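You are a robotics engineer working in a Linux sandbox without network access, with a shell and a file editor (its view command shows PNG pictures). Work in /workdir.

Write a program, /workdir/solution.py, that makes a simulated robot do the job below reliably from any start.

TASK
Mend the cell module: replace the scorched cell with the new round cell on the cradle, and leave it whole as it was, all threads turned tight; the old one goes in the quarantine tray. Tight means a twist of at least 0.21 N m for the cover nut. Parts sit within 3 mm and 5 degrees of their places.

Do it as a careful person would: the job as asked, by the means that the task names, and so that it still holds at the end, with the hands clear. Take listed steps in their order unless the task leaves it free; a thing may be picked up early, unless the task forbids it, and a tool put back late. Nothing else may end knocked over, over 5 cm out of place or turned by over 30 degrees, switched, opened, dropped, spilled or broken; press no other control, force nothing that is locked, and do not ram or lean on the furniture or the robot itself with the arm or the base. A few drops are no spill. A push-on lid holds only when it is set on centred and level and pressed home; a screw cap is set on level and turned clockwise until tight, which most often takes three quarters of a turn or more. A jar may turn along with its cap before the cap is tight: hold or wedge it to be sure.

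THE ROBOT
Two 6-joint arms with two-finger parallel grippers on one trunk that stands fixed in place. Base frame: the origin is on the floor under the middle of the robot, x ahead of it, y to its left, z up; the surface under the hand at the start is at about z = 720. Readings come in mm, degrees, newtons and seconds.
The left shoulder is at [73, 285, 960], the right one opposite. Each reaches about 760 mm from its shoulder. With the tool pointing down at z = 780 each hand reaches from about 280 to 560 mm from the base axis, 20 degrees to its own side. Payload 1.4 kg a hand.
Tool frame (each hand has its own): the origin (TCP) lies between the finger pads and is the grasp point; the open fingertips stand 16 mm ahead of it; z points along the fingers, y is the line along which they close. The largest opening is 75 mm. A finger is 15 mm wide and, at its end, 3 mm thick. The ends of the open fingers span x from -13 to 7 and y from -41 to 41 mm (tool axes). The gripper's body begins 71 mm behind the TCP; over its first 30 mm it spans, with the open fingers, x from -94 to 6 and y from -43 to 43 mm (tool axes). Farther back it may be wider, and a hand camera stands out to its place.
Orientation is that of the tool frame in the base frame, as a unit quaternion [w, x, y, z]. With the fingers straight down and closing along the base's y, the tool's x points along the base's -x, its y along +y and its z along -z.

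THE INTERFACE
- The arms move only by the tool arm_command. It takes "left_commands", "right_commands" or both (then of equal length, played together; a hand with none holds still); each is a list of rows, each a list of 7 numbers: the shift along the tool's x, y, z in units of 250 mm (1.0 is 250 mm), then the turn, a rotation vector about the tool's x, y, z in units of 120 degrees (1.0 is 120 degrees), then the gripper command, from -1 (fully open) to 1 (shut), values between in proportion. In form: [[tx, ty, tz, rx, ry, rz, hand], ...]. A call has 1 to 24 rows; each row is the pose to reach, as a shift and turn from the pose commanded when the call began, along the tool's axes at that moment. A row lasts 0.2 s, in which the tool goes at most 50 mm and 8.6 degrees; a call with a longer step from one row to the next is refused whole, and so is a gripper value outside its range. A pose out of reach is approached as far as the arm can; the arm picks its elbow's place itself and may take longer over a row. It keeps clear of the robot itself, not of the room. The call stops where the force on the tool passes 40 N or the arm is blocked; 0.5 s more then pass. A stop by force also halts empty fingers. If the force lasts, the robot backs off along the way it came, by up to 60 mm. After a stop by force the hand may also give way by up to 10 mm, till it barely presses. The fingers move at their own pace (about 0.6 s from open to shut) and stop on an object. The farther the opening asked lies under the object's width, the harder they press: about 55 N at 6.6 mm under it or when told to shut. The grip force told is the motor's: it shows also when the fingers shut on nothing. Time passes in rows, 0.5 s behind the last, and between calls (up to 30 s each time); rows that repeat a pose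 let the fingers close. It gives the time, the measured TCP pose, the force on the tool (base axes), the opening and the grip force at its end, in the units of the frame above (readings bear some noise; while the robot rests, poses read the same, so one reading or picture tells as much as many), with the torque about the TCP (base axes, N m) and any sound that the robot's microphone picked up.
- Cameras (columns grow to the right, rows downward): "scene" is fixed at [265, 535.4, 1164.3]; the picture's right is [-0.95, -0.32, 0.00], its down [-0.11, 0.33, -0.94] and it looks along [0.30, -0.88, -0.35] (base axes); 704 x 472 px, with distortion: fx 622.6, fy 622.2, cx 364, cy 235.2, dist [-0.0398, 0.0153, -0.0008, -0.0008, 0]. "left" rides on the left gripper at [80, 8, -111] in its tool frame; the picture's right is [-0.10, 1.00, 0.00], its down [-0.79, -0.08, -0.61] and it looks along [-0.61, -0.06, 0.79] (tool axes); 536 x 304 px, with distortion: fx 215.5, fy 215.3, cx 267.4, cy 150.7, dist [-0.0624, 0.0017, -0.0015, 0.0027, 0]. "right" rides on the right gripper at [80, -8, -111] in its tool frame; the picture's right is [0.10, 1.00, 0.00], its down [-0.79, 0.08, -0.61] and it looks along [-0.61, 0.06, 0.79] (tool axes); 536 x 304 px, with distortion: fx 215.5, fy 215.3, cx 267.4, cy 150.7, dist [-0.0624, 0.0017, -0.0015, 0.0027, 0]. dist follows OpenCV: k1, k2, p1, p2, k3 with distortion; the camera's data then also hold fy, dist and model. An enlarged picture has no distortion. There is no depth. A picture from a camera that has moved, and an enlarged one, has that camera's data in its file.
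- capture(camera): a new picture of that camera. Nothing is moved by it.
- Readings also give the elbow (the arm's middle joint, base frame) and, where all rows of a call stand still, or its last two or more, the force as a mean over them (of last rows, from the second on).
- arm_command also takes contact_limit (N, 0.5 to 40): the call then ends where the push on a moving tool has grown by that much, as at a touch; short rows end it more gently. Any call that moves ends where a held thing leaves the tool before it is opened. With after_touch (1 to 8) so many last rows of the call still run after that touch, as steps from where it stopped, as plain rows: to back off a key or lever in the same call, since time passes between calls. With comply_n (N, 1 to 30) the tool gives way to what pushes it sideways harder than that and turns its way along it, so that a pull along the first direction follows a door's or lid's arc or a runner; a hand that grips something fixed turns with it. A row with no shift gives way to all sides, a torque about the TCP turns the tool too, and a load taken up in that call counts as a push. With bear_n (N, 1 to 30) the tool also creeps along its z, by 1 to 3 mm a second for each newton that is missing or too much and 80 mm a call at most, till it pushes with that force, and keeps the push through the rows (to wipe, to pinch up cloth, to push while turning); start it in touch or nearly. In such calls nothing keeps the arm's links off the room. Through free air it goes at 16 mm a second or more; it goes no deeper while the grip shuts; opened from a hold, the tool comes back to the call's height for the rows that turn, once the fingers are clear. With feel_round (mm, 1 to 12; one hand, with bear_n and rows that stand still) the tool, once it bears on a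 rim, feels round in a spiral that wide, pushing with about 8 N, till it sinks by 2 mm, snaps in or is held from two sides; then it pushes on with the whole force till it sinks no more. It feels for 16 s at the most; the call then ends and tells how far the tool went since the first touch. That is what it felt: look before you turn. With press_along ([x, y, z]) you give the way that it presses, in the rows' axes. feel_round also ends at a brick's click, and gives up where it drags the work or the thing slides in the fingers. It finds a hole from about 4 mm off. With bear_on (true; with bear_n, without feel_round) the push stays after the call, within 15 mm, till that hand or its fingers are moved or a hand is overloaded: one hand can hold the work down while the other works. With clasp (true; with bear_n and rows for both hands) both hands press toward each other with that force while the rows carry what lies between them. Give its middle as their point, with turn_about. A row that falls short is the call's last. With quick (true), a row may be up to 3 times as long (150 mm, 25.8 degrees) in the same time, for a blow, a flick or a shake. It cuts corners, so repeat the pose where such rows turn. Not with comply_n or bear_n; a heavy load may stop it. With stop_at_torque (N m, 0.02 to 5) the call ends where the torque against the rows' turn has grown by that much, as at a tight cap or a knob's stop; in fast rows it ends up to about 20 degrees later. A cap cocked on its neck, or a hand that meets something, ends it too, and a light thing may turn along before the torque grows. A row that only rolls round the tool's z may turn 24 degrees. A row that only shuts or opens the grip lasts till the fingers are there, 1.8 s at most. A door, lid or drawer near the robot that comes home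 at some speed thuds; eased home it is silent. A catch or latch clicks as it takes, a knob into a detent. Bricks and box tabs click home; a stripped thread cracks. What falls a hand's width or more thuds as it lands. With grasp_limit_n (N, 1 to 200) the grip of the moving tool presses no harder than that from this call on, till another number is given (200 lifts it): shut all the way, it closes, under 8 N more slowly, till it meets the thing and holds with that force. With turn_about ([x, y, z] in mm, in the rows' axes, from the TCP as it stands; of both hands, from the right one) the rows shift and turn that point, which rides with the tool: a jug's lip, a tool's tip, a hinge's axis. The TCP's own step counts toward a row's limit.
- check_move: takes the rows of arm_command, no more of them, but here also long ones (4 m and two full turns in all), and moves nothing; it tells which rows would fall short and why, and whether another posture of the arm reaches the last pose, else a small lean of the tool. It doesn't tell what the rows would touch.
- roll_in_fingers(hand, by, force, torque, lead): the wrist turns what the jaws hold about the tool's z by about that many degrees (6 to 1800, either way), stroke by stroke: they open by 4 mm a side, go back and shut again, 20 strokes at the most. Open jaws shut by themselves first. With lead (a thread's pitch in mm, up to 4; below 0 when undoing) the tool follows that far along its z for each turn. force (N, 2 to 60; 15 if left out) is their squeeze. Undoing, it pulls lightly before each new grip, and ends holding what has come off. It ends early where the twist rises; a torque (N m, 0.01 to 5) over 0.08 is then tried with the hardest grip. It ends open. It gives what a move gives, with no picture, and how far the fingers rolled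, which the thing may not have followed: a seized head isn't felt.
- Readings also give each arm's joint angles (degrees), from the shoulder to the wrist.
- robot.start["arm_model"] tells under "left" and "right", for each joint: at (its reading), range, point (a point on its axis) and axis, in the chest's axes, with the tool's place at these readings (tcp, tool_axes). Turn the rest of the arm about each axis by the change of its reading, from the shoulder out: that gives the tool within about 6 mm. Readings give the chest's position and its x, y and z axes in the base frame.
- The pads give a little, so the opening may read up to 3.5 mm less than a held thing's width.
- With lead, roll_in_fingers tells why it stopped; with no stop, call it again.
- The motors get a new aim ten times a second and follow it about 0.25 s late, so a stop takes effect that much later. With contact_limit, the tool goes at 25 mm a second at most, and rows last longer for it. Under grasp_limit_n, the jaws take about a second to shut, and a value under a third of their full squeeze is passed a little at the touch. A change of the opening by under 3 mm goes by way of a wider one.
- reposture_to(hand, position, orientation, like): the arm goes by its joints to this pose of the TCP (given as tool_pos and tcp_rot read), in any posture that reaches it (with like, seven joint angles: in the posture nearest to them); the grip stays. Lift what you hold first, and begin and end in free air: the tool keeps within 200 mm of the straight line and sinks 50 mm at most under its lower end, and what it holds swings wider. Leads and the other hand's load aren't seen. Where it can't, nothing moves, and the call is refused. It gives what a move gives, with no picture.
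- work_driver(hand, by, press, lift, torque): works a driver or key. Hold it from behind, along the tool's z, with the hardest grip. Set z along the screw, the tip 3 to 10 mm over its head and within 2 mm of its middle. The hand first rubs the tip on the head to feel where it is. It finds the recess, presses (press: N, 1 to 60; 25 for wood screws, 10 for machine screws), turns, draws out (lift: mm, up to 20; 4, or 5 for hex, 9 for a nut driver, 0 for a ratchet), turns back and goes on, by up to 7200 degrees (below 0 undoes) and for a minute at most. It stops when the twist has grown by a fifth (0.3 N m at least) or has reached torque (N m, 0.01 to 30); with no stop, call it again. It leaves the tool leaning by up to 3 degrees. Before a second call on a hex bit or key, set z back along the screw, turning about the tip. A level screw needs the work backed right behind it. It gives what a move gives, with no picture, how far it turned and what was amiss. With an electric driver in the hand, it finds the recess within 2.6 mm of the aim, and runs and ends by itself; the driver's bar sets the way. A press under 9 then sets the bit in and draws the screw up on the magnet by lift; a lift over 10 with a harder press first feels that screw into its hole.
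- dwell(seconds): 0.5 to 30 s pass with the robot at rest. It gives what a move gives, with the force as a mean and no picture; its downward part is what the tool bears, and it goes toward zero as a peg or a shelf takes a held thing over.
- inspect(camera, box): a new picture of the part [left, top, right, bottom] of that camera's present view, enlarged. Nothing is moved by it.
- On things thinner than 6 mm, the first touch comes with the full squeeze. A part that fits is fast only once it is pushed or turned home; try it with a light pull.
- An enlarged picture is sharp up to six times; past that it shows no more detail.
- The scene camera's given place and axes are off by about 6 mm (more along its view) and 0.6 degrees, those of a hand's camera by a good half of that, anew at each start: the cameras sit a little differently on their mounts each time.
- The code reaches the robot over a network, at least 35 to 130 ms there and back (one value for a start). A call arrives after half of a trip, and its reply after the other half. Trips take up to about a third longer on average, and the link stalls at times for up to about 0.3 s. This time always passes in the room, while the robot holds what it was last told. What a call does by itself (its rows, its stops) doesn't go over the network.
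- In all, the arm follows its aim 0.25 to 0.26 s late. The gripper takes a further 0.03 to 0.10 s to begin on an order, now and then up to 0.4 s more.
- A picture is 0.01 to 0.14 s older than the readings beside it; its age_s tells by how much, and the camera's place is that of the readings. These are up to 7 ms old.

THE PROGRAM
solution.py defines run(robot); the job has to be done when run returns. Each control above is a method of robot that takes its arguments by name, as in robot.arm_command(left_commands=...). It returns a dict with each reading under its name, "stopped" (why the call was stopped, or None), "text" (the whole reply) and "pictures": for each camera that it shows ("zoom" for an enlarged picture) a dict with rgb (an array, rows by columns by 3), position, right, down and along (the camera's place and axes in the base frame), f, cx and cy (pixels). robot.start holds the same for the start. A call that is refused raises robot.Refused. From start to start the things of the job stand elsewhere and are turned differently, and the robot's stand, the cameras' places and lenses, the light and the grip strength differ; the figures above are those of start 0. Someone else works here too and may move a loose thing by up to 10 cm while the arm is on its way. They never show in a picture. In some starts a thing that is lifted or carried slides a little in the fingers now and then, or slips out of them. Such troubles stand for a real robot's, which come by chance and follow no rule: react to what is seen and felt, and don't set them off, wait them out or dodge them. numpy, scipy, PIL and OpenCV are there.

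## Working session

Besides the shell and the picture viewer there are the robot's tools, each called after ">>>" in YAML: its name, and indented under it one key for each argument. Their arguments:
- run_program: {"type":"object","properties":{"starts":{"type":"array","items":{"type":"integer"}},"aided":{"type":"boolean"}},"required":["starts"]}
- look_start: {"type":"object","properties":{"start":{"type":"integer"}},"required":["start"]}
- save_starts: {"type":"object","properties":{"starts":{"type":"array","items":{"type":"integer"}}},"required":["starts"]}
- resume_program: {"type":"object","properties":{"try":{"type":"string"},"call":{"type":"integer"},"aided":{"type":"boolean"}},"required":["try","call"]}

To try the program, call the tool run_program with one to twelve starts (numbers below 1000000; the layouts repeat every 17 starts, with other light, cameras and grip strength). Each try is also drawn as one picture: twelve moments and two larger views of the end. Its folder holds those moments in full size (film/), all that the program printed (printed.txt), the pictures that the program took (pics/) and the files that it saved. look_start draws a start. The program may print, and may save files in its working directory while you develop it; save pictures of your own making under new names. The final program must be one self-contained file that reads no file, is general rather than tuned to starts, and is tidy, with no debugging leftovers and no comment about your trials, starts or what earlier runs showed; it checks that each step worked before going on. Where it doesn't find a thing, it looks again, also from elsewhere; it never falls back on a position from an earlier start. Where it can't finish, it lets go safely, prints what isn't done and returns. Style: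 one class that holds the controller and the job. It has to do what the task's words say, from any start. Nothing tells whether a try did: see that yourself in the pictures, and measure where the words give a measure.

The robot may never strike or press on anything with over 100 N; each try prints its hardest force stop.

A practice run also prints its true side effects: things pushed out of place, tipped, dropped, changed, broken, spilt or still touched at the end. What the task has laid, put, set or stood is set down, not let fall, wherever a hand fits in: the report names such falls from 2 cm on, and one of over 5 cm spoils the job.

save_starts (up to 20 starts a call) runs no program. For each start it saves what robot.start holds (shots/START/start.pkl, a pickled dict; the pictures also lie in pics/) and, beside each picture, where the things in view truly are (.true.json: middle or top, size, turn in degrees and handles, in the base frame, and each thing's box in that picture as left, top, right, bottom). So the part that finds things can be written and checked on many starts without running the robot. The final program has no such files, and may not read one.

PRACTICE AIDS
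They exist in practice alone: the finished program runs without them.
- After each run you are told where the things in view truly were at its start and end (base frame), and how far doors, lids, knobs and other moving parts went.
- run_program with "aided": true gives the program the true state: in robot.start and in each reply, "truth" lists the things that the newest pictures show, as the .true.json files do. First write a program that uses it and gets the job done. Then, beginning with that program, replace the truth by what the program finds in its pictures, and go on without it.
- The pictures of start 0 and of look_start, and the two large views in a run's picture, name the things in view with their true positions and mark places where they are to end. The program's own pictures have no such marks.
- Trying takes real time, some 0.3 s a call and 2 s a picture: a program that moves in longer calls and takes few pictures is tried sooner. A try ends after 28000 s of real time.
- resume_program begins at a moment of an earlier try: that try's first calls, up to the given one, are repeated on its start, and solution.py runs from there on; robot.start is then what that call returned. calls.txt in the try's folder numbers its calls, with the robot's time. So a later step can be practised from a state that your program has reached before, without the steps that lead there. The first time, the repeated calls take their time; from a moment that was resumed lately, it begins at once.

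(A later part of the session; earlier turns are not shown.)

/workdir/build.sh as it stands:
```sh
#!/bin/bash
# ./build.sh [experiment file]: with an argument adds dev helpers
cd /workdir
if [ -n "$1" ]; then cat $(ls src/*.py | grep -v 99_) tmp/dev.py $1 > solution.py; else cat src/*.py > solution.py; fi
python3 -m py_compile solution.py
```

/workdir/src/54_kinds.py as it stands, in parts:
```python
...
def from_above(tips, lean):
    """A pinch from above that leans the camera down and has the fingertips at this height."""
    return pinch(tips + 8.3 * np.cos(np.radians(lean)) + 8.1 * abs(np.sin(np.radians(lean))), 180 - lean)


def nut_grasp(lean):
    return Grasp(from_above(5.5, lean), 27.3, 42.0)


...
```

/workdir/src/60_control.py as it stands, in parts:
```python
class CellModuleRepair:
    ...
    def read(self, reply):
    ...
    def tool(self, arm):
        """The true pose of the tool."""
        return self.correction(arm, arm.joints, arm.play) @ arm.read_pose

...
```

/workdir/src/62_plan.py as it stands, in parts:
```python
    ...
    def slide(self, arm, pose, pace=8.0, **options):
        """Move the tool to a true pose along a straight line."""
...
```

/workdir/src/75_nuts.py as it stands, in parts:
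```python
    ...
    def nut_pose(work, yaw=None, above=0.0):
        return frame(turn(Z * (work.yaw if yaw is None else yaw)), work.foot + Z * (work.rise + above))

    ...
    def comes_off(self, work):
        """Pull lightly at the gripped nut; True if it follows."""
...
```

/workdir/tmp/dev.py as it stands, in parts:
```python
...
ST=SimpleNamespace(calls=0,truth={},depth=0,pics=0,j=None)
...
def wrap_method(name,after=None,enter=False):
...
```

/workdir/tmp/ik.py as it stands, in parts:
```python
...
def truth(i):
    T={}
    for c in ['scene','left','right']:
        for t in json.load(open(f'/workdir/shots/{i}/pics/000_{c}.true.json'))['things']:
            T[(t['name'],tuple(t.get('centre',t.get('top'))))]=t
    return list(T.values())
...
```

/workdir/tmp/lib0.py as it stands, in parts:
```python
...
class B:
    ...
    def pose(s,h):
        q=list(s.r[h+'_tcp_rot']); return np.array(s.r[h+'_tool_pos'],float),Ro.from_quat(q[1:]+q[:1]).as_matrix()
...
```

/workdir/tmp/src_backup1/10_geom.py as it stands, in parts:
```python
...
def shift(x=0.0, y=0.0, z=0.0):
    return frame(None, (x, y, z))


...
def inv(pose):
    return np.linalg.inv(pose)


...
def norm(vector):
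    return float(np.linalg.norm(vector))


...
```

```bash
cd /workdir; cat src/70_handle.py src/75_nuts.py src/80_job.py; cat tmp/dev.py; cat tmp/e.py
```

```text
    # ------------------------------------------------------------ picking and placing

    def move(self, arm, pose, pace=8.0):
        if not self.slide(arm, pose, pace):
            raise Trouble(f"the {arm.name} hand was stopped: {self.last['stopped']}")

    def close(self, arm, name, grasp):
        self.grip(arm, grasp.width - 12)
        if not -5 < arm.gap - grasp.width < 2.5:
            raise Trouble(f"the fingers missed the {name}")

    def hold(self, arm, name, grasp, pose):
        """Note that the hand has a part, which has this pose."""
        arm.held = SimpleNamespace(name=name, grasp=inv(self.tool(arm)) @ pose, width=grasp.width, opening=grasp.opening)
        self.note(name, pose, "hand")

    def check_hold(self, arm):
        """Make sure that the hand still has its part, and measure how that sits in the fingers."""
        held, kind, tool = arm.held, kind_of(arm.held.name), self.tool(arm)
        if arm.gap < held.width - 6:
            raise Trouble(f"the {held.name} slipped out of the fingers")
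        view = self.snap(arm, carry(tool @ held.grasp, corners(kind.look)), 10)
        axes = np.abs(held.grasp[:3, :3].T)
        spread = np.r_[axes @ (4, 0.7, 4), np.minimum(axes @ (1, 6, 1), (9, 9, 9 if held.name == "lid" else 0.01))]
        middle = carry(held.grasp, kind.middle)
        centred = shift(y=-middle[1]) @ held.grasp
        for offsets in ([0 * X], 5 * np.array([X, -X, Z, -Z, X + Z, X - Z, Z - X, -X - Z, 2 * Z])):
            fit = max((fit_edges(view, kind.look, tool @ shift(*offset) @ centred, spread, 4, (), kind.middle) for offset in offsets),
                      key=lambda fit: fit.count * fit.support)
            if fit.support > 0.85:
                break
        if fit.support > 0.6:
            held.grasp = inv(tool) @ fit.pose
        return fit.support > 0.6

    def take(self, arm, name, grasp):
        """Grip a part and lift it clear; False if it was not where it was expected."""
        planned = self.where(name)
        tool, lift = self.best_tool(arm, name, planned, grasp)[1], self.lift_at(name, planned)
        self.grip(arm, grasp.opening)
        self.go(arm, solve(arm, tool @ shift(z=-35)))
        seen = self.locate(arm, name)
        if seen is None:
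            return False
        tool, spare = seen @ inv(planned) @ tool, grasp.opening - grasp.width
        for back in (24, 0):
            self.move(arm, tool @ shift(z=-back), 5)
            self.settle(arm, tool @ shift(z=-back), across=min(1.5, spare / 6), depth=1.2, tilt=1.5, tries=4)
        before = self.tool(arm)
        self.close(arm, name, grasp)
        self.hold(arm, name, grasp, self.tool(arm) @ inv(before) @ seen)
        tool = seen @ inv(arm.held.grasp)
        for rise in np.linspace(0, lift, 4)[1:]:
            self.move(arm, shift(z=rise) @ tool, 5)
        self.check_hold(arm)
        return True

    def tool_for(self, arm, pose):
        """The cost and the best pose of the tool that sets the held part down at a pose; it may sit a little deep."""
        held = arm.held
        cost, tool = self.best_tool(arm, held.name, shift(z=4) @ pose, Grasp(inv(held.grasp), held.width, held.opening))
        return cost, shift(z=-4) @ tool

    def hover(self, arm, pose, aside=(0, 0, 0)):
        """Carry the held part over a pose; returns that pose, turned about the part's axis as suits the arm best."""
        held = arm.held
        tool = self.tool_for(arm, pose)[1]
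        self.go(arm, solve(arm, shift(*(aside + Z * self.lift_at(held.name, pose))) @ tool))
        pose = tool @ held.grasp
        self.check_hold(arm)
        return pose

    def lower(self, arm, pose, beyond=15.0):
        """Lower the held part to a pose and past it till it bears; returns how far above the pose it came to rest."""
        tool = pose @ inv(arm.held.grasp)
        for depth in np.arange(0, beyond + 1, 4.0):
            self.move(arm, shift(z=-depth) @ tool, 3)
            over = self.tool(arm)[2, 3] - tool[2, 3]
            if over + depth > 5.5:
                break
        return over

    def release(self, arm):
        """Take the strain off the arm, open the fingers and draw back."""
        held, arm.held = arm.held, None
        self.note(held.name, self.tool(arm) @ held.grasp)
        roomy = self.room(arm, arm.joints, [held.name], held.opening + 10) > min(3, self.room(arm, arm.joints, [held.name], held.opening) - 1)
        self.send(arm, [arm.joints] * 2)
        self.grip(arm, held.opening + 10 * roomy)
        tool = self.tool(arm)
        for back in (14, 38):
            self.move(arm, tool @ shift(z=-back), 4)

    def set_down(self, arm, pose):
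        """Set the held part on the table or in the tray, and see that it stays."""
        name = arm.held.name
        self.move(arm, shift(z=6) @ pose @ inv(arm.held.grasp), 5)
        self.settle(arm, shift(z=5) @ pose @ inv(arm.held.grasp), across=3, depth=3, tilt=1.0, tries=2)
        self.lower(arm, pose)
        self.release(arm)
        self.things[name].pose = resting(name, self.things[name].pose, carry(pose, kind_of(name).middle)[2])
        if self.examine(arm, name) is None:
            self.search(name)

    def put_aside(self, arm):
        """Set the held part on the handiest free spot."""
        held = arm.held
        rests = sorted(self.rests(held.name, self.tool(arm)[:3, 3]), key=lambda rest: rest[1])
        best = (np.inf, None)
        for pose, cost in rests:
            if cost + 2 < best[0] and norm((pose[:3, 3] - arm.root)[:2]) < 600:
                best = min(best, (cost + self.tool_for(arm, pose)[0], pose), key=lambda choice: choice[0])
        if best[1] is None:
            raise Trouble(f"there is no free spot for the {held.name}")
        self.set_down(arm, self.hover(arm, best[1]))

    def fetch(self, name, goals, grasps, **limits):
        """Take a part with an arm and a grasp that can bring it to a goal; goals gives their poses and costs anew."""
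        for _ in range(8):
            if self.things[name].place == "lost":
                self.search(name)
            leg = self.plan(name, goals(), grasps, **limits)
            if self.take(leg.arm, name, leg.grasp):
                if leg.final:
                    return leg.arm, leg.end
                self.set_down(leg.arm, self.hover(leg.arm, leg.end))
        raise Trouble(f"the {name} could not be picked up")

    # ------------------------------------------------------------ the nuts

    def strokes(self, name):
        """The arm, the lean and the range of headings that give the longest strokes on a nut."""
        foot, choices = carry(self.things["module"].pose, (NUTS[name], 0, LID_TOP)), []
        for arm in self.arms:
            yaws = heading(foot - arm.root) + np.arange(-110, 111, 5.0)
            for lean in (8, 13, 18, 24, 30, 36):
                tools = np.array([frame(turn(Z * yaw), foot + 2 * Z) for yaw in yaws]) @ nut_grasp(lean).pose
                good = self.ease(arm, name, tools, nut_grasp(lean).opening, 20) > 4
                run = max(np.split(yaws, np.flatnonzero(~good)), key=len)[1:]
                if len(run) > 8:
                    choices.append((np.ptp(run) - 1.2 * lean, SimpleNamespace(
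                        name=name, arm=arm, grasp=nut_grasp(lean), low=run[0], high=run[-1], foot=foot, rise=0.0, yaw=run.mean())))
        if not choices:
            raise Trouble(f"no arm can turn the {name}")
        return max(choices, key=lambda choice: choice[0])[1]

    @staticmethod
    def nut_pose(work, yaw=None, above=0.0):
        return frame(turn(Z * (work.yaw if yaw is None else yaw)), work.foot + Z * (work.rise + above))

    def sweep(self, work, yaw, opening, climb=0.0, above=0.0, step=19.0, **options):
        """Set the fingers and swing the hand about the stud to a heading."""
        count = int(abs(yaw - work.yaw) / step) + 1
        shares = np.r_[0.3, np.arange(1, count), count - 0.3, count] / count
        poses = np.array([self.nut_pose(work, work.yaw + share * (yaw - work.yaw), above + share * climb) for share in shares])
        done = self.follow(work.arm, solve(work.arm, poses @ work.grasp.pose), opening, quick=step > 8, **options)
        work.yaw, work.rise = yaw, work.rise + climb
        return done

    def come_to_nut(self, work):
        """Bring the open fingers round a nut on its stud."""
        arm = work.arm
        self.grip(arm, work.grasp.opening + 4)
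        self.go(arm, solve(arm, self.nut_pose(work, above=35) @ work.grasp.pose))
        module = self.locate(arm, "module")
        if module is None:
            raise Trouble("the module has been moved")
        work.foot = carry(module, (NUTS[work.name], 0, LID_TOP))
        self.move(arm, self.nut_pose(work) @ work.grasp.pose)

    def regrip(self, work, yaw):
        """Open, swing back to a heading and close on the nut again."""
        self.sweep(work, yaw, work.grasp.opening)
        self.settle(work.arm, self.nut_pose(work) @ work.grasp.pose, across=1.5, depth=1.5, tilt=2.5, tries=3)
        self.close(work.arm, work.name, work.grasp)

    def comes_off(self, work):
        """Pull lightly at the gripped nut; True if it follows."""
        arm, start = work.arm, self.tool(work.arm)
        for pull, least in ((8, 2.0), (8, 7.5)):
            self.slide(arm, shift(z=self.tool(arm)[2, 3] - start[2, 3] + pull) @ start)
            if self.tool(arm)[2, 3] - start[2, 3] < least:
                self.slide(arm, start)
                return False
        return True

    def remove_nut(self, name):
        if self.things[name].place == "module":
            work = self.strokes(name)
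            arm, work.rise = work.arm, self.things[name].pose[2, 3] - LID_TOP
            self.come_to_nut(work)
            while work.rise < 5 or not self.comes_off(work):
                if work.rise > 11:
                    raise Trouble(f"the {name} does not come off")
                self.regrip(work, work.low)
                grasp = inv(self.tool(arm)) @ self.nut_pose(work)
                self.sweep(work, work.high, None, (work.high - work.low) / 360)
                self.things[name].pose[2, 3] = LID_TOP + work.rise
            self.hold(arm, name, work.grasp, self.tool(arm) @ grasp)
            self.move(arm, self.nut_pose(work, above=20) @ work.grasp.pose)
            self.check_hold(arm)
            self.put_aside(arm)
        if self.things[name].place == "lost":
            self.search(name)

    # ------------------------------------------------------------ the job

    def remove_lid(self):
        if self.things["lid"].place == "module":
            arm, pose = self.fetch("lid", lambda: self.rests("lid", self.where("lid")[:3, 3]), lid_grasps())
            self.set_down(arm, self.hover(arm, pose))
        if self.things["lid"].place == "lost":
            self.search("lid")

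    def find_scorched(self):
        """See which cell is scorched and which way up each one stands."""
        module = self.things["module"]
        seats = np.array([standing((x, 0, POCKET_FLOOR + 35), red_up) for x in POCKETS for red_up in (True, False)])
        votes = np.zeros((2, len(seats)))
        arms = sorted(self.arms, key=lambda arm: norm(arm.root - module.pose[:3, 3]))
        for arm in arms:
            close = self.viewpoints(arm, carry(module.pose, corners(module.shape)), 2500, 110, 260)
            across = carry(inv(module.pose), (forward(arm, close) @ arm.mount)[:, :3, 3])
            for joints in close[np.argsort(-np.abs(unit(across - 45 * Z)[:, 1]))[:3]]:
                self.go(arm, joints)
                seen = self.locate(arm, "module")
                if seen is not None:
                    screens = [(BASE, seen)] + self.screens("module")
                    votes += [cell_likeness(module.view, seen @ seats, paint, screens) for paint in ("brown", "green")]
                    scorched = (votes[0] - votes[1]).argmax()
                    if votes[0, scorched] > 0.3 and votes[0, scorched] > 2 * np.delete(votes[0], scorched).max():
                        red_up = (votes[1, ::2] > votes[1, 1::2])
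                        self.seat, self.seated = seats[scorched], cell_in_pocket(POCKETS[scorched // 2], scorched % 2 == 0)
                        module.shape = join(BASE, *(cell_in_pocket(x, up) for x, up in zip(POCKETS, red_up) if x != self.seat[0, 3]))
                        self.note("old cell", self.seat, "module", self.seated)
                        return
        raise Trouble("no cell looks scorched")

    def tray_rests(self):
        tray = self.things["tray"].pose
        return ([(tray @ standing((x, y, TRAY_FLOOR + 35), red_up), np.hypot(x, 2 * y) / 15)
                 for x in (-28, 0, 28) for y in (-13, 0, 13) for red_up in (True, False)]
                + [(tray @ lying((0, y, TRAY_FLOOR + 16), yaw), 5.0) for y in (-10, 0, 10) for yaw in (0, 180)])

    def in_tray(self, name):
        place = carry(inv(self.things["tray"].pose), self.where(name)[:3, 3])
        return self.things[name].place == "table" and abs(place[0]) < 55 and abs(place[1]) < 42

    def quarantine(self):
        if not self.in_tray("old cell"):
            arm, pose = self.fetch("old cell", self.tray_rests, cell_grasps())
            pose = inv(self.things["tray"].pose) @ self.hover(arm, pose)
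            tray = self.locate(arm, "tray")
            if tray is None:
                raise Trouble("the tray has been moved")
            self.set_down(arm, self.things["tray"].pose @ pose)
        if not self.in_tray("old cell"):
            raise Trouble("the old cell is not in the tray")

    def mate(self, arm, pose, mouth, point):
        """Lower the held part to a pose on the module; it enters so far above that pose, with this point of it first."""
        lead = carry(arm.held.grasp, point)
        for offset in [(0, 0)] * 2 + [size * turn(Z * angle)[:2, 0] for size in (1.5, 3) for angle in (0, 180, 90, 270)]:
            entry = shift(*offset, mouth + 3) @ pose @ inv(arm.held.grasp)
            self.move(arm, entry, 5)
            self.settle(arm, entry, lead, across=0.6, depth=1.5, tilt=0.8)
            if self.lower(arm, shift(*offset, mouth - 6) @ pose, 4) < 3.5:
                break
        else:
            raise Trouble(f"the {arm.held.name} does not go in")
        return self.lower(arm, pose)

    def fit_cell(self):
        if self.things["new cell"].place != "module":
            arm, pose = self.fetch("new cell", lambda: [(self.things["module"].pose @ self.seat, 0.0)], cell_grasps(), steepest=20)
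            pose = inv(self.things["module"].pose) @ self.hover(arm, pose)
            module = self.locate(arm, "module")
            if module is None:
                raise Trouble("the module has been moved")
            self.mate(arm, module @ pose, POCKET_RIM - POCKET_FLOOR, -35 * self.seat[:3, 2])
            self.release(arm)
            self.note("new cell", self.seat, "module", self.seated)
            self.locate(arm, "module")

    def fit_lid(self):
        if self.things["lid"].place != "module":
            arm, pose = self.fetch("lid", lambda: [(self.things["module"].pose, 0.0)], lid_grasps())
            self.hover(arm, pose, 65 * pose[:3, 1] * np.sign(pose[:3, 1] @ (arm.root - pose[:3, 3])))
            module = self.locate(arm, "module")
            if module is None:
                raise Trouble("the module has been moved")
            self.move(arm, shift(z=48) @ module @ inv(arm.held.grasp))
            self.mate(arm, module, STUD_TOP - LID_BOTTOM, Z * LID_BOTTOM)
            self.release(arm)
            self.note("lid", np.eye(4), "module")
            self.locate(arm, "module")

    def steps(self):
        return [("looking over the table", self.survey),
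                *((f"taking the {name} off", lambda name=name: self.remove_nut(name)) for name in NUTS),
                ("taking the lid off", self.remove_lid),
                ("finding the scorched cell", self.find_scorched),
                ("putting the scorched cell in the tray", self.quarantine),
                ("fitting the new cell", self.fit_cell),
                ("putting the lid back", self.fit_lid)]


import pickle, time
np.set_printoptions(precision=2,suppress=True,linewidth=170)
def draw(view,fits,name=None,k=1):
    im=cv2.resize(np.clip(view.rgb*170/np.percentile(view.rgb,95),0,255).astype('u1')[:,:,::-1],None,fx=k,fy=k,interpolation=cv2.INTER_CUBIC)
    for fit in (fits if isinstance(fits,list) else [fits]):
      if fit is not None and fit.count:
        for u,h in zip(project(view,carry(inv(view.pose)@fit.pose,fit.points)),fit.hits):
            cv2.circle(im,tuple(int(round(a)) for a in (u+.5)*k-.5),1 if k>1 else 0,(0,255,0) if h else (0,0,255),-1)
    if name: cv2.imwrite(name,im)
    return im
def tr(T,*names):
    for t in T or []:
        if any(n in t['name'] for n in names): print('   T',t['name'],t.get('centre'),t.get('yaw'),t.get('tilt'))
def truth_things(T):
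    out={}
    for t in T or []:
        if 'centre' in t: out.setdefault(t['name'],[]).append(t)
    return out
def save_state(j,name='state.pkl'):
    d={k:v for k,v in vars(j).items() if k not in('robot','fit_result','last')}
    def cv(o):
        if isinstance(o,SimpleNamespace): return ('NS',{k:cv(v) for k,v in vars(o).items() if k not in('rgb','fits')})
        if isinstance(o,(Box,Drum,Shape)): return ('NT',type(o).__name__,[cv(v) for v in o])
        if isinstance(o,list): return ('L',[cv(v) for v in o])
        if isinstance(o,tuple): return ('T',[cv(v) for v in o])
        if isinstance(o,dict): return ('D',{k:cv(v) for k,v in o.items()})
        return ('V',o)
    pickle.dump(cv(d),open(name,'wb'))
def load_state(robot,name):
    def cv(o):
        t=o[0]
        if t=='NS': return SimpleNamespace(**{k:cv(v) for k,v in o[1].items()})
        if t=='NT': return globals()[o[1]](*[cv(v) for v in o[2]])
        if t=='L': return [cv(v) for v in o[1]]
        if t=='T': return tuple(cv(v) for v in o[1])
        if t=='D': return {k:cv(v) for k,v in o[1].items()}
        return o[1]
    j=CellModuleRepair.__new__(CellModuleRepair); vars(j).update(cv(pickle.load(open(name,'rb')))); j.robot=robot
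    return j
def say(j,arm,tag,M=None):
    T=j.tool(arm); P=T if M is None else inv(M)@T
    print(tag,'p',P[:3,3].round(1),'yaw %.1f'%heading(-P[:3,0]),'z',P[:2,2].round(3),'F',arm.force.round(1),'M',arm.moment,'gap',arm.gap,arm.squeeze)
def brief(r): print('   >',' | '.join(l for l in r['text'].split('\n') if not l.startswith(('left_','right_','chest','time_s','truth')))[:600])
def quick_cal(j,arm,M,n=7):
    j.find_mount(arm)
    pts=carry(M,[(x,y,z) for x in np.linspace(-110,110,9) for y in (-27,27) for z in (104,)])
    C=j.viewpoints(arm,pts,1500)
    w=np.array([3,1.5,1,1,1.5,.6]); ch=[C[0]]
    while len(ch)<n: ch.append(C[np.argmax(np.min([np.linalg.norm((C-c)*w,axis=1) for c in ch],0))])
    while ch:
        k=int(np.argmin([np.linalg.norm((c-arm.joints)*w) for c in ch])); q=ch.pop(k)
        j.travel(arm,q); v=j.snap(arm,carry(M,corners(WHOLE)),20 if len(arm.sightings)<3 else 6)
        G=[g if g[:3,0]@M[:3,0]>0 else g@spin(Z*180) for g in lid_guesses(v,824,M[:2,3],190)]
        fits=[fit_edges(v,WHOLE,g,(5,5,8,4,4,3),4,pivot=(0,0,104)) for g in G]
        if not fits: print('none'); continue
        f=max(fits,key=lambda f:f.count)
        if f.support>.7:
            arm.sightings.append((v,inv(v.pose)@f.pose,np.array([.4,.4,.4,.12,.1,.1])))
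            M=j.calibrate(M); j.things['module'].pose=M
    print('cal',arm.terms,j.fit_result.cost)
    return M
VIEWS=[]
def keep(v,tag,**k):
    d=dict(vars(v)); d['rgb']=np.round(v.rgb).astype('u1'); VIEWS.append((tag,d,k)); pickle.dump(VIEWS,open('views.pkl','wb')); return v

import traceback, functools, os
LOGF=open('log.txt','w',buffering=1)
ST=SimpleNamespace(calls=0,truth={},depth=0,pics=0,j=None)
def L(*a): print('%d %.0fs'%(ST.calls,ST.j.now if hasattr(ST.j,'now') else 0),' '*ST.depth,*a,file=LOGF)
def fmt(v):
    if isinstance(v,np.ndarray) and v.shape==(4,4): return '<%.1f %.1f %.1f h%.1f z(%.2f %.2f)>'%(*v[:3,3],heading(v[:3,0]),*v[:2,2])
    if isinstance(v,Grasp): return 'G(%.0f w%.0f)'%(np.degrees(np.arctan2(v.pose[0,2],v.pose[2,2])),v.width)
    if isinstance(v,SimpleNamespace):
        if hasattr(v,'side'): return v.name[0].upper()
        if hasattr(v,'legs'): return 'plan %s %s %s final %s legs %d'%(fmt(v.arm),fmt(v.grasp),fmt(v.end),v.final,len(v.legs))
        if hasattr(v,'low'): return 'work(%s %s %.0f..%.0f yaw %.0f rise %.1f)'%(fmt(v.arm),fmt(v.grasp),v.low,v.high,v.yaw,v.rise)
        if hasattr(v,'support'): return 'fit(%.2f %d %s)'%(v.support,v.count,fmt(v.pose))
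        return 'ns'
    if isinstance(v,(float,np.floating)): return '%.1f'%v
    if isinstance(v,tuple): return '('+' '.join(map(fmt,v))+')'
    if isinstance(v,list) : return '[%d]'%len(v)
    if callable(v): return ''
    return str(v)[:40]
def wrap_method(name,after=None,enter=False):
    f=getattr(CellModuleRepair,name)
    @functools.wraps(f)
    def g(self,*a,**k):
        ST.j=self
        if enter: L(name+'>',*map(fmt,a)); ST.depth+=1
        c=ST.calls
        try: r=f(self,*a,**k)
        finally: ST.depth-=enter
        x=after(self,r,*a,**k) if after else ''
        if x is not None and (not enter or r is not None or x): L(name,*([] if enter else [fmt(v) for v in a if not(isinstance(v,np.ndarray))]),'=',fmt(r),x,'(%d)'%(ST.calls-c))
        return r
    setattr(CellModuleRepair,name,g)
_call=CellModuleRepair.call
def call(self,control,**k):
    ST.calls+=1; ST.j=self
    try: r=_call(self,control,**k)
    except self.robot.Refused as e: ST.calls-=1; L('REFUSED',control,e); raise
    self.now=r.get('time_s',getattr(self,'now',0))
    if r.get('truth'): ST.truth=truth_things(r['truth'])
    for n in ('module base','quarantine tray','cradle','leaflet'):
        for t in ST.truth.get(n,[]):
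            v=np.r_[t['centre'],t['yaw'],t['tilt']]; old=ST.__dict__.setdefault('was',{}).setdefault(n,v)
            if np.abs(v-old).max()>2.5: L('MOVED',n,old,'->',v); ST.was[n]=v
    if r.get('stopped'): L('STOPPED',r['stopped'])
    extra=[l for l in r['text'].split('\n') if any(w in l for w in ('sound','heard','thud','click','crack'))]
    if extra: L('SOUND',extra)
    return r
CellModuleRepair.call=call
_fit=fit_edges
def fit_edges(view,*a,**k):
    f=_fit(view,*a,**k); view.__dict__.setdefault('fits',[]).append(f); ST.view=view; return f
def shot(j,tag):
    v=ST.view; f=max(v.fits,key=lambda f:f.count*f.support); v.fits=[]
    draw(v,f,'v%03d_%s.jpg'%(ST.calls,tag.replace(' ','_'))); del v.fits
    keep(v,'%d %s'%(ST.calls,tag),pose=f.pose); return '[%.2f %d]'%(f.support,f.count)
def keep(v,tag,**k):
    d=dict(vars(v)); d['rgb']=np.round(v.rgb).astype('u1')
    with open('views.pkl','ab') as f: pickle.dump([(tag,d,k)],f)
    return v
TN={'module':'module base','lid':'module cover','tray':'quarantine tray','new cell':'round cell','old cell':'scorched cell','left nut':'cover nut','right nut':'cover nut'}
def true_of(name,p):
    T=ST.truth.get(TN[name])
    if not T: return ''
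    t=min(T,key=lambda t:norm(np.array(t['centre'])-p)); return 'T%s y%s t%s'%(t['centre'],t['yaw'],t['tilt'])
wrap_method('examine',lambda j,r,arm,name,*a:shot(j,name)+' '+true_of(name,carry(j.things[name].pose,kind_of(name).middle)))
def _held(j,r,arm):
    G=arm.held.grasp; p=carry(j.tool(arm)@G,kind_of(arm.held.name).middle)
    return shot(j,'held')+' mid%s ax%s gap %.1f model%s %s'%(carry(G,kind_of(arm.held.name).middle).round(1),G[:3,2].round(2),arm.gap,p.round(1),true_of(arm.held.name,p))
wrap_method('check_hold',_held)
wrap_method('settle',lambda j,r,arm,pose,point=(0,0,0),**k:'err%s %s'%((carry(j.tool(arm),point)-carry(pose,point)).round(1),angles(j.tool(arm)[:3,:3]@pose[:3,:3].T).round(1)))
wrap_method('lower',lambda j,r,arm,pose,*a:'err%s F%s'%(((j.tool(arm)@arm.held.grasp)[:3,3]-pose[:3,3]).round(1),arm.force))
wrap_method('close',lambda j,r,arm,*a:'gap %.1f %.0f'%(arm.gap,arm.squeeze))
for n in ('plan','strokes','comes_off','find_mount'): wrap_method(n)
for n in ('take','hover','set_down','release','search','mate','put_aside','map_table'): wrap_method(n,enter=True)
def stages(robot,state=None,last=99):
    if state:
        j=load_state(robot,state); ST.calls=j.calls; first=j.stage
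    else: j=CellModuleRepair(robot); first=0
    ST.j=j
    for k,(what,step) in enumerate(j.steps()):
        if first<=k<=last:
            j.stage=k; j.calls=ST.calls; save_state(j,'s%d.pkl'%k); L('=====',k,what)
            try: step()
            except Exception as e:
                L(traceback.format_exc()); print('FAILED stage',k,'from call',j.calls,'at',ST.calls,repr(e)); return None
    j.stage=min(k,last)+1; j.calls=ST.calls; save_state(j,'s%d.pkl'%j.stage); print('done to',j.stage,'call',ST.calls,'t',j.now); return j
_send=CellModuleRepair.send
def send(self,arm,aims,opening=None,**k):
    d=dict(arm=arm.name,before=arm.joints.copy(),aim0=arm.aim.copy(),aims=np.array(aims),held=arm.held and arm.held.name,gap=arm.gap,k=k,by=[f.name for f in traceback.extract_stack()[-6:-1] if f.name!='g'],lag=arm.lag.copy())
    r=_send(self,arm,aims,opening,**k); d.update(after=arm.joints.copy(),call=ST.calls,F=arm.force,M=arm.moment,gap1=arm.gap,t=self.now)
    with open('sends.pkl','ab') as f: pickle.dump(d,f)
    return r
CellModuleRepair.send=send
def run(robot):
    j=load_state(robot,'/workdir/runs/025_start0/s1.pkl'); ST.calls=j.calls; ST.j=j
    for a in j.arms: a.lag=FRICTION_LAG.copy(); a.given_mount=inv(forward(a,np.delete(pickle.load(open('/workdir/shots/0/start.pkl','rb'))[a.name+'_joint angles'],2)))@a.lens.pose
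    work=j.strokes('left nut'); arm=work.arm; j.come_to_nut(work); j.regrip(work,work.low)
    for k in range(22):
        j.sweep(work,work.yaw+(2 if k<14 else 12),None,step=3)
        t=ST.truth.get('module base',[{}])[0]; n=min(ST.truth['cover nut'],key=lambda t:norm(np.array(t['centre'])-work.foot))
        L('yaw',work.yaw-work.low,'lag6 %.1f'%(arm.aim-arm.joints)[5],'Mz',arm.moment[2],'F',arm.force,t.get('centre'),t.get('yaw'),'nut',n['yaw'],n['centre'])
```

```bash
cd /workdir; python3 - <<'EOF'
import re
p='src/75_nuts.py'; s=open(p).read()
old=s[s.index('    def comes_off'):s.index('    def remove_nut')]
new='''    def comes_off(self, work):
        """Pull lightly at the gripped nut; True if it follows."""
        arm, start = work.arm, self.tool(work.arm)
        for pull, fast, free in ((16, 5.0, 10.0), (26, 16.0, 16.0)):
            self.slide(arm, shift(z=pull) @ start)
            rise = self.tool(arm)[2, 3] - start[2, 3]
            if not fast < rise < free:
                break
        if rise < free:
            self.slide(arm, start, 5)
        return rise >= free

'''
s=s.replace(old,new).replace("work.rise < 5 or","work.rise < 5.5 or").replace("across=1.5, depth=1.5, tilt=2.5, tries=3","across=1.5, depth=2.0, tilt=2.5, tries=3")
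open(p,'w').write(s)
p='src/54_kinds.py'; s=open(p).read()
s=s.replace("from_above(5.5, lean), 27.3","from_above(6.5, lean), 27.3")
open(p,'w').write(s)
p='tmp/dev.py'; s=open(p).read()
s=s.replace("for n in ('plan','strokes','comes_off','find_mount'): wrap_method(n)","""for n in ('plan','strokes','comes_off','find_mount'): wrap_method(n)
def _sw(j,r,work,*a,**k):
    P=j.tool(work.arm)@inv(work.grasp.pose); t=ST.truth.get('module base',[{}])[0]
    n=min(ST.truth.get('cover nut',[{'centre':[0,0,0],'yaw':0}]),key=lambda t:norm(np.array(t['centre'])-work.foot))
    return 'err%s J3 %.0f F%s Mz %.2f M%s y%s N%s y%s'%((P[:3,3]-j.nut_pose(work)[:3,3]).round(1),work.arm.joints[2],work.arm.force.round(0),work.arm.moment[2],t.get('centre'),t.get('yaw'),n['centre'],n['yaw'])
wrap_method('sweep',_sw)
wrap_method('slide',lambda j,r,arm,pose,*a,**k:'err%s F%s'%((j.tool(arm)[:3,3]-pose[:3,3]).round(1),arm.force.round(0)) if traceback.extract_stack()[-3].name=='comes_off' else None)""")
open(p,'w').write(s)
EOF
echo 'def run(robot): stages(robot)' > tmp/e.py; ./build.sh tmp/e.py
```

```text
(no output)
```

>>> run_program:
  starts: [0,2,8,14]
  aided: true

```text
start 0: the program ran to its end; ended at 519 s after 229 calls; force stops 0; side effects: none; picture: runs/027_start0/film.png
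truly, at the start (base frame, mm): module base middle [480.0, -216.0, 776.0], turned -123.0 degrees; round cell middle [511.0, -168.0, 765.0], turned -123.0 degrees; round cell middle [470.0, -231.0, 765.0], turned -123.0 degrees; round cell middle [450.0, -263.0, 765.0], turned -123.0 degrees; round cell middle [631.0, -333.0, 741.0], turned 16.0 degrees; cell comb middle [480.0, -216.0, 798.0], turned -123.0 degrees; module cover middle [480.0, -216.0, 814.0], turned -123.0 degrees; cover nut middle [531.0, -137.0, 833.0], turned -123.0 degrees; cover nut middle [429.0, -295.0, 833.0], turned -123.0 degrees; scorched cell middle [490.0, -200.0, 765.0], turned -123.0 degrees; bin top [590.0, -23.0, 724.0], turned -162.0 degrees; quarantine tray middle [590.0, -23.0, 737.0], turned -162.0 degrees; cradle middle [631.0, -333.0, 726.0], turned -74.0 degrees
truly, at the end (base frame, mm): module base middle [477.0, -214.0, 776.0], turned -124.0 degrees; round cell middle [509.0, -167.0, 765.0], turned -124.0 degrees; round cell middle [467.0, -228.0, 765.0], turned -124.0 degrees; round cell middle [445.0, -259.0, 765.0], turned -125.0 degrees; round cell middle [631.0, -333.0, 741.0], turned 16.0 degrees; cell comb middle [416.0, 127.0, 726.0], turned -104.0 degrees; module cover middle [416.0, 127.0, 742.0], turned -104.0 degrees; cover nut middle [422.0, -67.0, 729.0], turned -20.0 degrees; cover nut middle [380.0, -386.0, 729.0], turned -47.0 degrees; scorched cell middle [488.0, -198.0, 765.0], turned -124.0 degrees; bin top [590.0, -23.0, 724.0], turned -162.0 degrees; quarantine tray middle [590.0, -23.0, 737.0], turned -162.0 degrees; cradle middle [631.0, -333.0, 726.0], turned -74.0 degrees; leaflet middle [835.0, -116.0, 853.0], turned -85.0 degrees
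FAILED stage 4 from call 216 at 229 RuntimeError('no cell looks scorched')

start 2: the program ran to its end; ended at 496 s after 227 calls; force stops 0; side effects: none; picture: runs/027_start2/film.png
truly, at the start (base frame, mm): module base middle [518.0, -346.0, 776.0], turned -101.0 degrees; round cell middle [529.0, -291.0, 765.0], turned -101.0 degrees; round cell middle [515.0, -365.0, 765.0], turned -101.0 degrees; round cell middle [508.0, -401.0, 765.0], turned -101.0 degrees; round cell middle [675.0, -348.0, 741.0], turned 23.0 degrees; cell comb middle [518.0, -346.0, 798.0], turned -101.0 degrees; module cover middle [518.0, -346.0, 814.0], turned -101.0 degrees; cover nut middle [536.0, -254.0, 833.0], turned -101.0 degrees; cover nut middle [501.0, -439.0, 833.0], turned -101.0 degrees; scorched cell middle [522.0, -328.0, 765.0], turned -101.0 degrees; bin top [458.0, -9.0, 724.0], turned 20.0 degrees; quarantine tray middle [458.0, -9.0, 737.0], turned 20.0 degrees
truly, at the end (base frame, mm): module base middle [514.0, -345.0, 776.0], turned -100.0 degrees; round cell middle [524.0, -290.0, 765.0], turned -100.0 degrees; round cell middle [511.0, -364.0, 765.0], turned -100.0 degrees; round cell middle [504.0, -400.0, 765.0], turned -100.0 degrees; round cell middle [675.0, -348.0, 741.0], turned 23.0 degrees; cell comb middle [399.0, -377.0, 726.0], turned -99.0 degrees; module cover middle [399.0, -377.0, 742.0], turned -99.0 degrees; cover nut middle [426.0, -202.0, 729.0], turned 27.0 degrees; cover nut middle [498.0, -552.0, 729.0], turned -117.0 degrees; scorched cell middle [517.0, -327.0, 765.0], turned -100.0 degrees; bin top [458.0, -9.0, 724.0], turned 20.0 degrees; quarantine tray middle [458.0, -9.0, 737.0], turned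 20.0 degrees; cradle middle [675.0, -348.0, 726.0], turned -67.0 degrees; leaflet middle [768.0, -34.0, 853.0], turned -106.0 degrees
FAILED stage 4 from call 212 at 227 RuntimeError('no cell looks scorched')

start 8: the program ran to its end; ended at 626 s after 291 calls; force stops 0; side effects: none; picture: runs/027_start8/film.png
truly, at the start (base frame, mm): module base middle [517.0, 73.0, 776.0], turned -67.0 degrees; round cell middle [495.0, 124.0, 765.0], turned -67.0 degrees; round cell middle [525.0, 55.0, 765.0], turned -67.0 degrees; round cell middle [539.0, 21.0, 765.0], turned -67.0 degrees; round cell middle [670.0, -166.0, 741.0], turned 3.0 degrees; cell comb middle [517.0, 73.0, 798.0], turned -67.0 degrees; module cover middle [517.0, 73.0, 814.0], turned -67.0 degrees; cover nut middle [481.0, 159.0, 833.0], turned -67.0 degrees; cover nut middle [554.0, -14.0, 833.0], turned -67.0 degrees; scorched cell middle [510.0, 90.0, 765.0], turned -67.0 degrees; bin top [671.0, 211.0, 724.0], turned 101.0 degrees; cradle middle [670.0, -166.0, 726.0], turned -87.0 degrees
truly, at the end (base frame, mm): module base middle [515.0, 72.0, 776.0], turned -67.0 degrees; round cell middle [493.0, 123.0, 765.0], turned -67.0 degrees; round cell middle [523.0, 54.0, 765.0], turned -67.0 degrees; round cell middle [537.0, 20.0, 765.0], turned -67.0 degrees; round cell middle [670.0, -166.0, 741.0], turned 3.0 degrees; cell comb middle [572.0, 406.0, 726.0], turned -6.0 degrees; module cover middle [572.0, 406.0, 742.0], turned -6.0 degrees; cover nut middle [448.0, 257.0, 729.0], turned 39.0 degrees; cover nut middle [457.0, -87.0, 729.0], turned -8.0 degrees; scorched cell middle [508.0, 89.0, 765.0], turned -67.0 degrees; bin top [671.0,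 211.0, 724.0], turned 101.0 degrees; quarantine tray middle [671.0, 211.0, 737.0], turned 101.0 degrees; cradle middle [670.0, -166.0, 726.0], turned -87.0 degrees; leaflet middle [862.0, 91.0, 853.0], turned -85.0 degrees
FAILED stage 4 from call 278 at 291 RuntimeError('no cell looks scorched')

start 14: the program ran to its end; ended at 561 s after 254 calls; force stops 0; side effects: none; picture: runs/027_start14/film.png
truly, at the start (base frame, mm): module base middle [462.0, -28.0, 776.0], turned -94.0 degrees; round cell middle [466.0, 28.0, 765.0], turned -94.0 degrees; round cell middle [460.0, -46.0, 765.0], turned -94.0 degrees; round cell middle [457.0, -84.0, 765.0], turned -94.0 degrees; round cell middle [672.0, 64.0, 741.0], turned 48.0 degrees; cell comb middle [462.0, -28.0, 798.0], turned -94.0 degrees; module cover middle [462.0, -28.0, 814.0], turned -94.0 degrees; cover nut middle [469.0, 66.0, 833.0], turned -94.0 degrees; cover nut middle [455.0, -121.0, 833.0], turned -94.0 degrees; scorched cell middle [463.0, -9.0, 765.0], turned -94.0 degrees; bin top [356.0, 238.0, 724.0], turned -60.0 degrees; quarantine tray middle [356.0, 238.0, 737.0], turned -60.0 degrees; leaflet middle [564.0, 331.0, 853.0], turned -45.0 degrees
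truly, at the end (base frame, mm): module base middle [460.0, -28.0, 776.0], turned -93.0 degrees; round cell middle [463.0, 28.0, 765.0], turned -93.0 degrees; round cell middle [459.0, -47.0, 765.0], turned -94.0 degrees; round cell middle [457.0, -85.0, 765.0], turned -93.0 degrees; round cell middle [672.0, 64.0, 741.0], turned 48.0 degrees; cell comb middle [612.0, -221.0, 726.0], turned -113.0 degrees; module cover middle [612.0, -220.0, 742.0], turned -113.0 degrees; cover nut middle [331.0, 58.0, 729.0], turned -4.0 degrees; cover nut middle [507.0, -222.0, 729.0], turned -4.0 degrees; scorched cell middle [461.0, -10.0, 765.0], turned -93.0 degrees; bin top [356.0, 238.0, 724.0], turned -60.0 degrees; quarantine tray middle [356.0, 238.0, 737.0], turned -60.0 degrees; cradle middle [672.0, 64.0, 726.0], turned -42.0 degrees; leaflet middle [564.0, 331.0, 853.0], turned -45.0 degrees
FAILED stage 4 from call 241 at 254 RuntimeError('no cell looks scorched')
```

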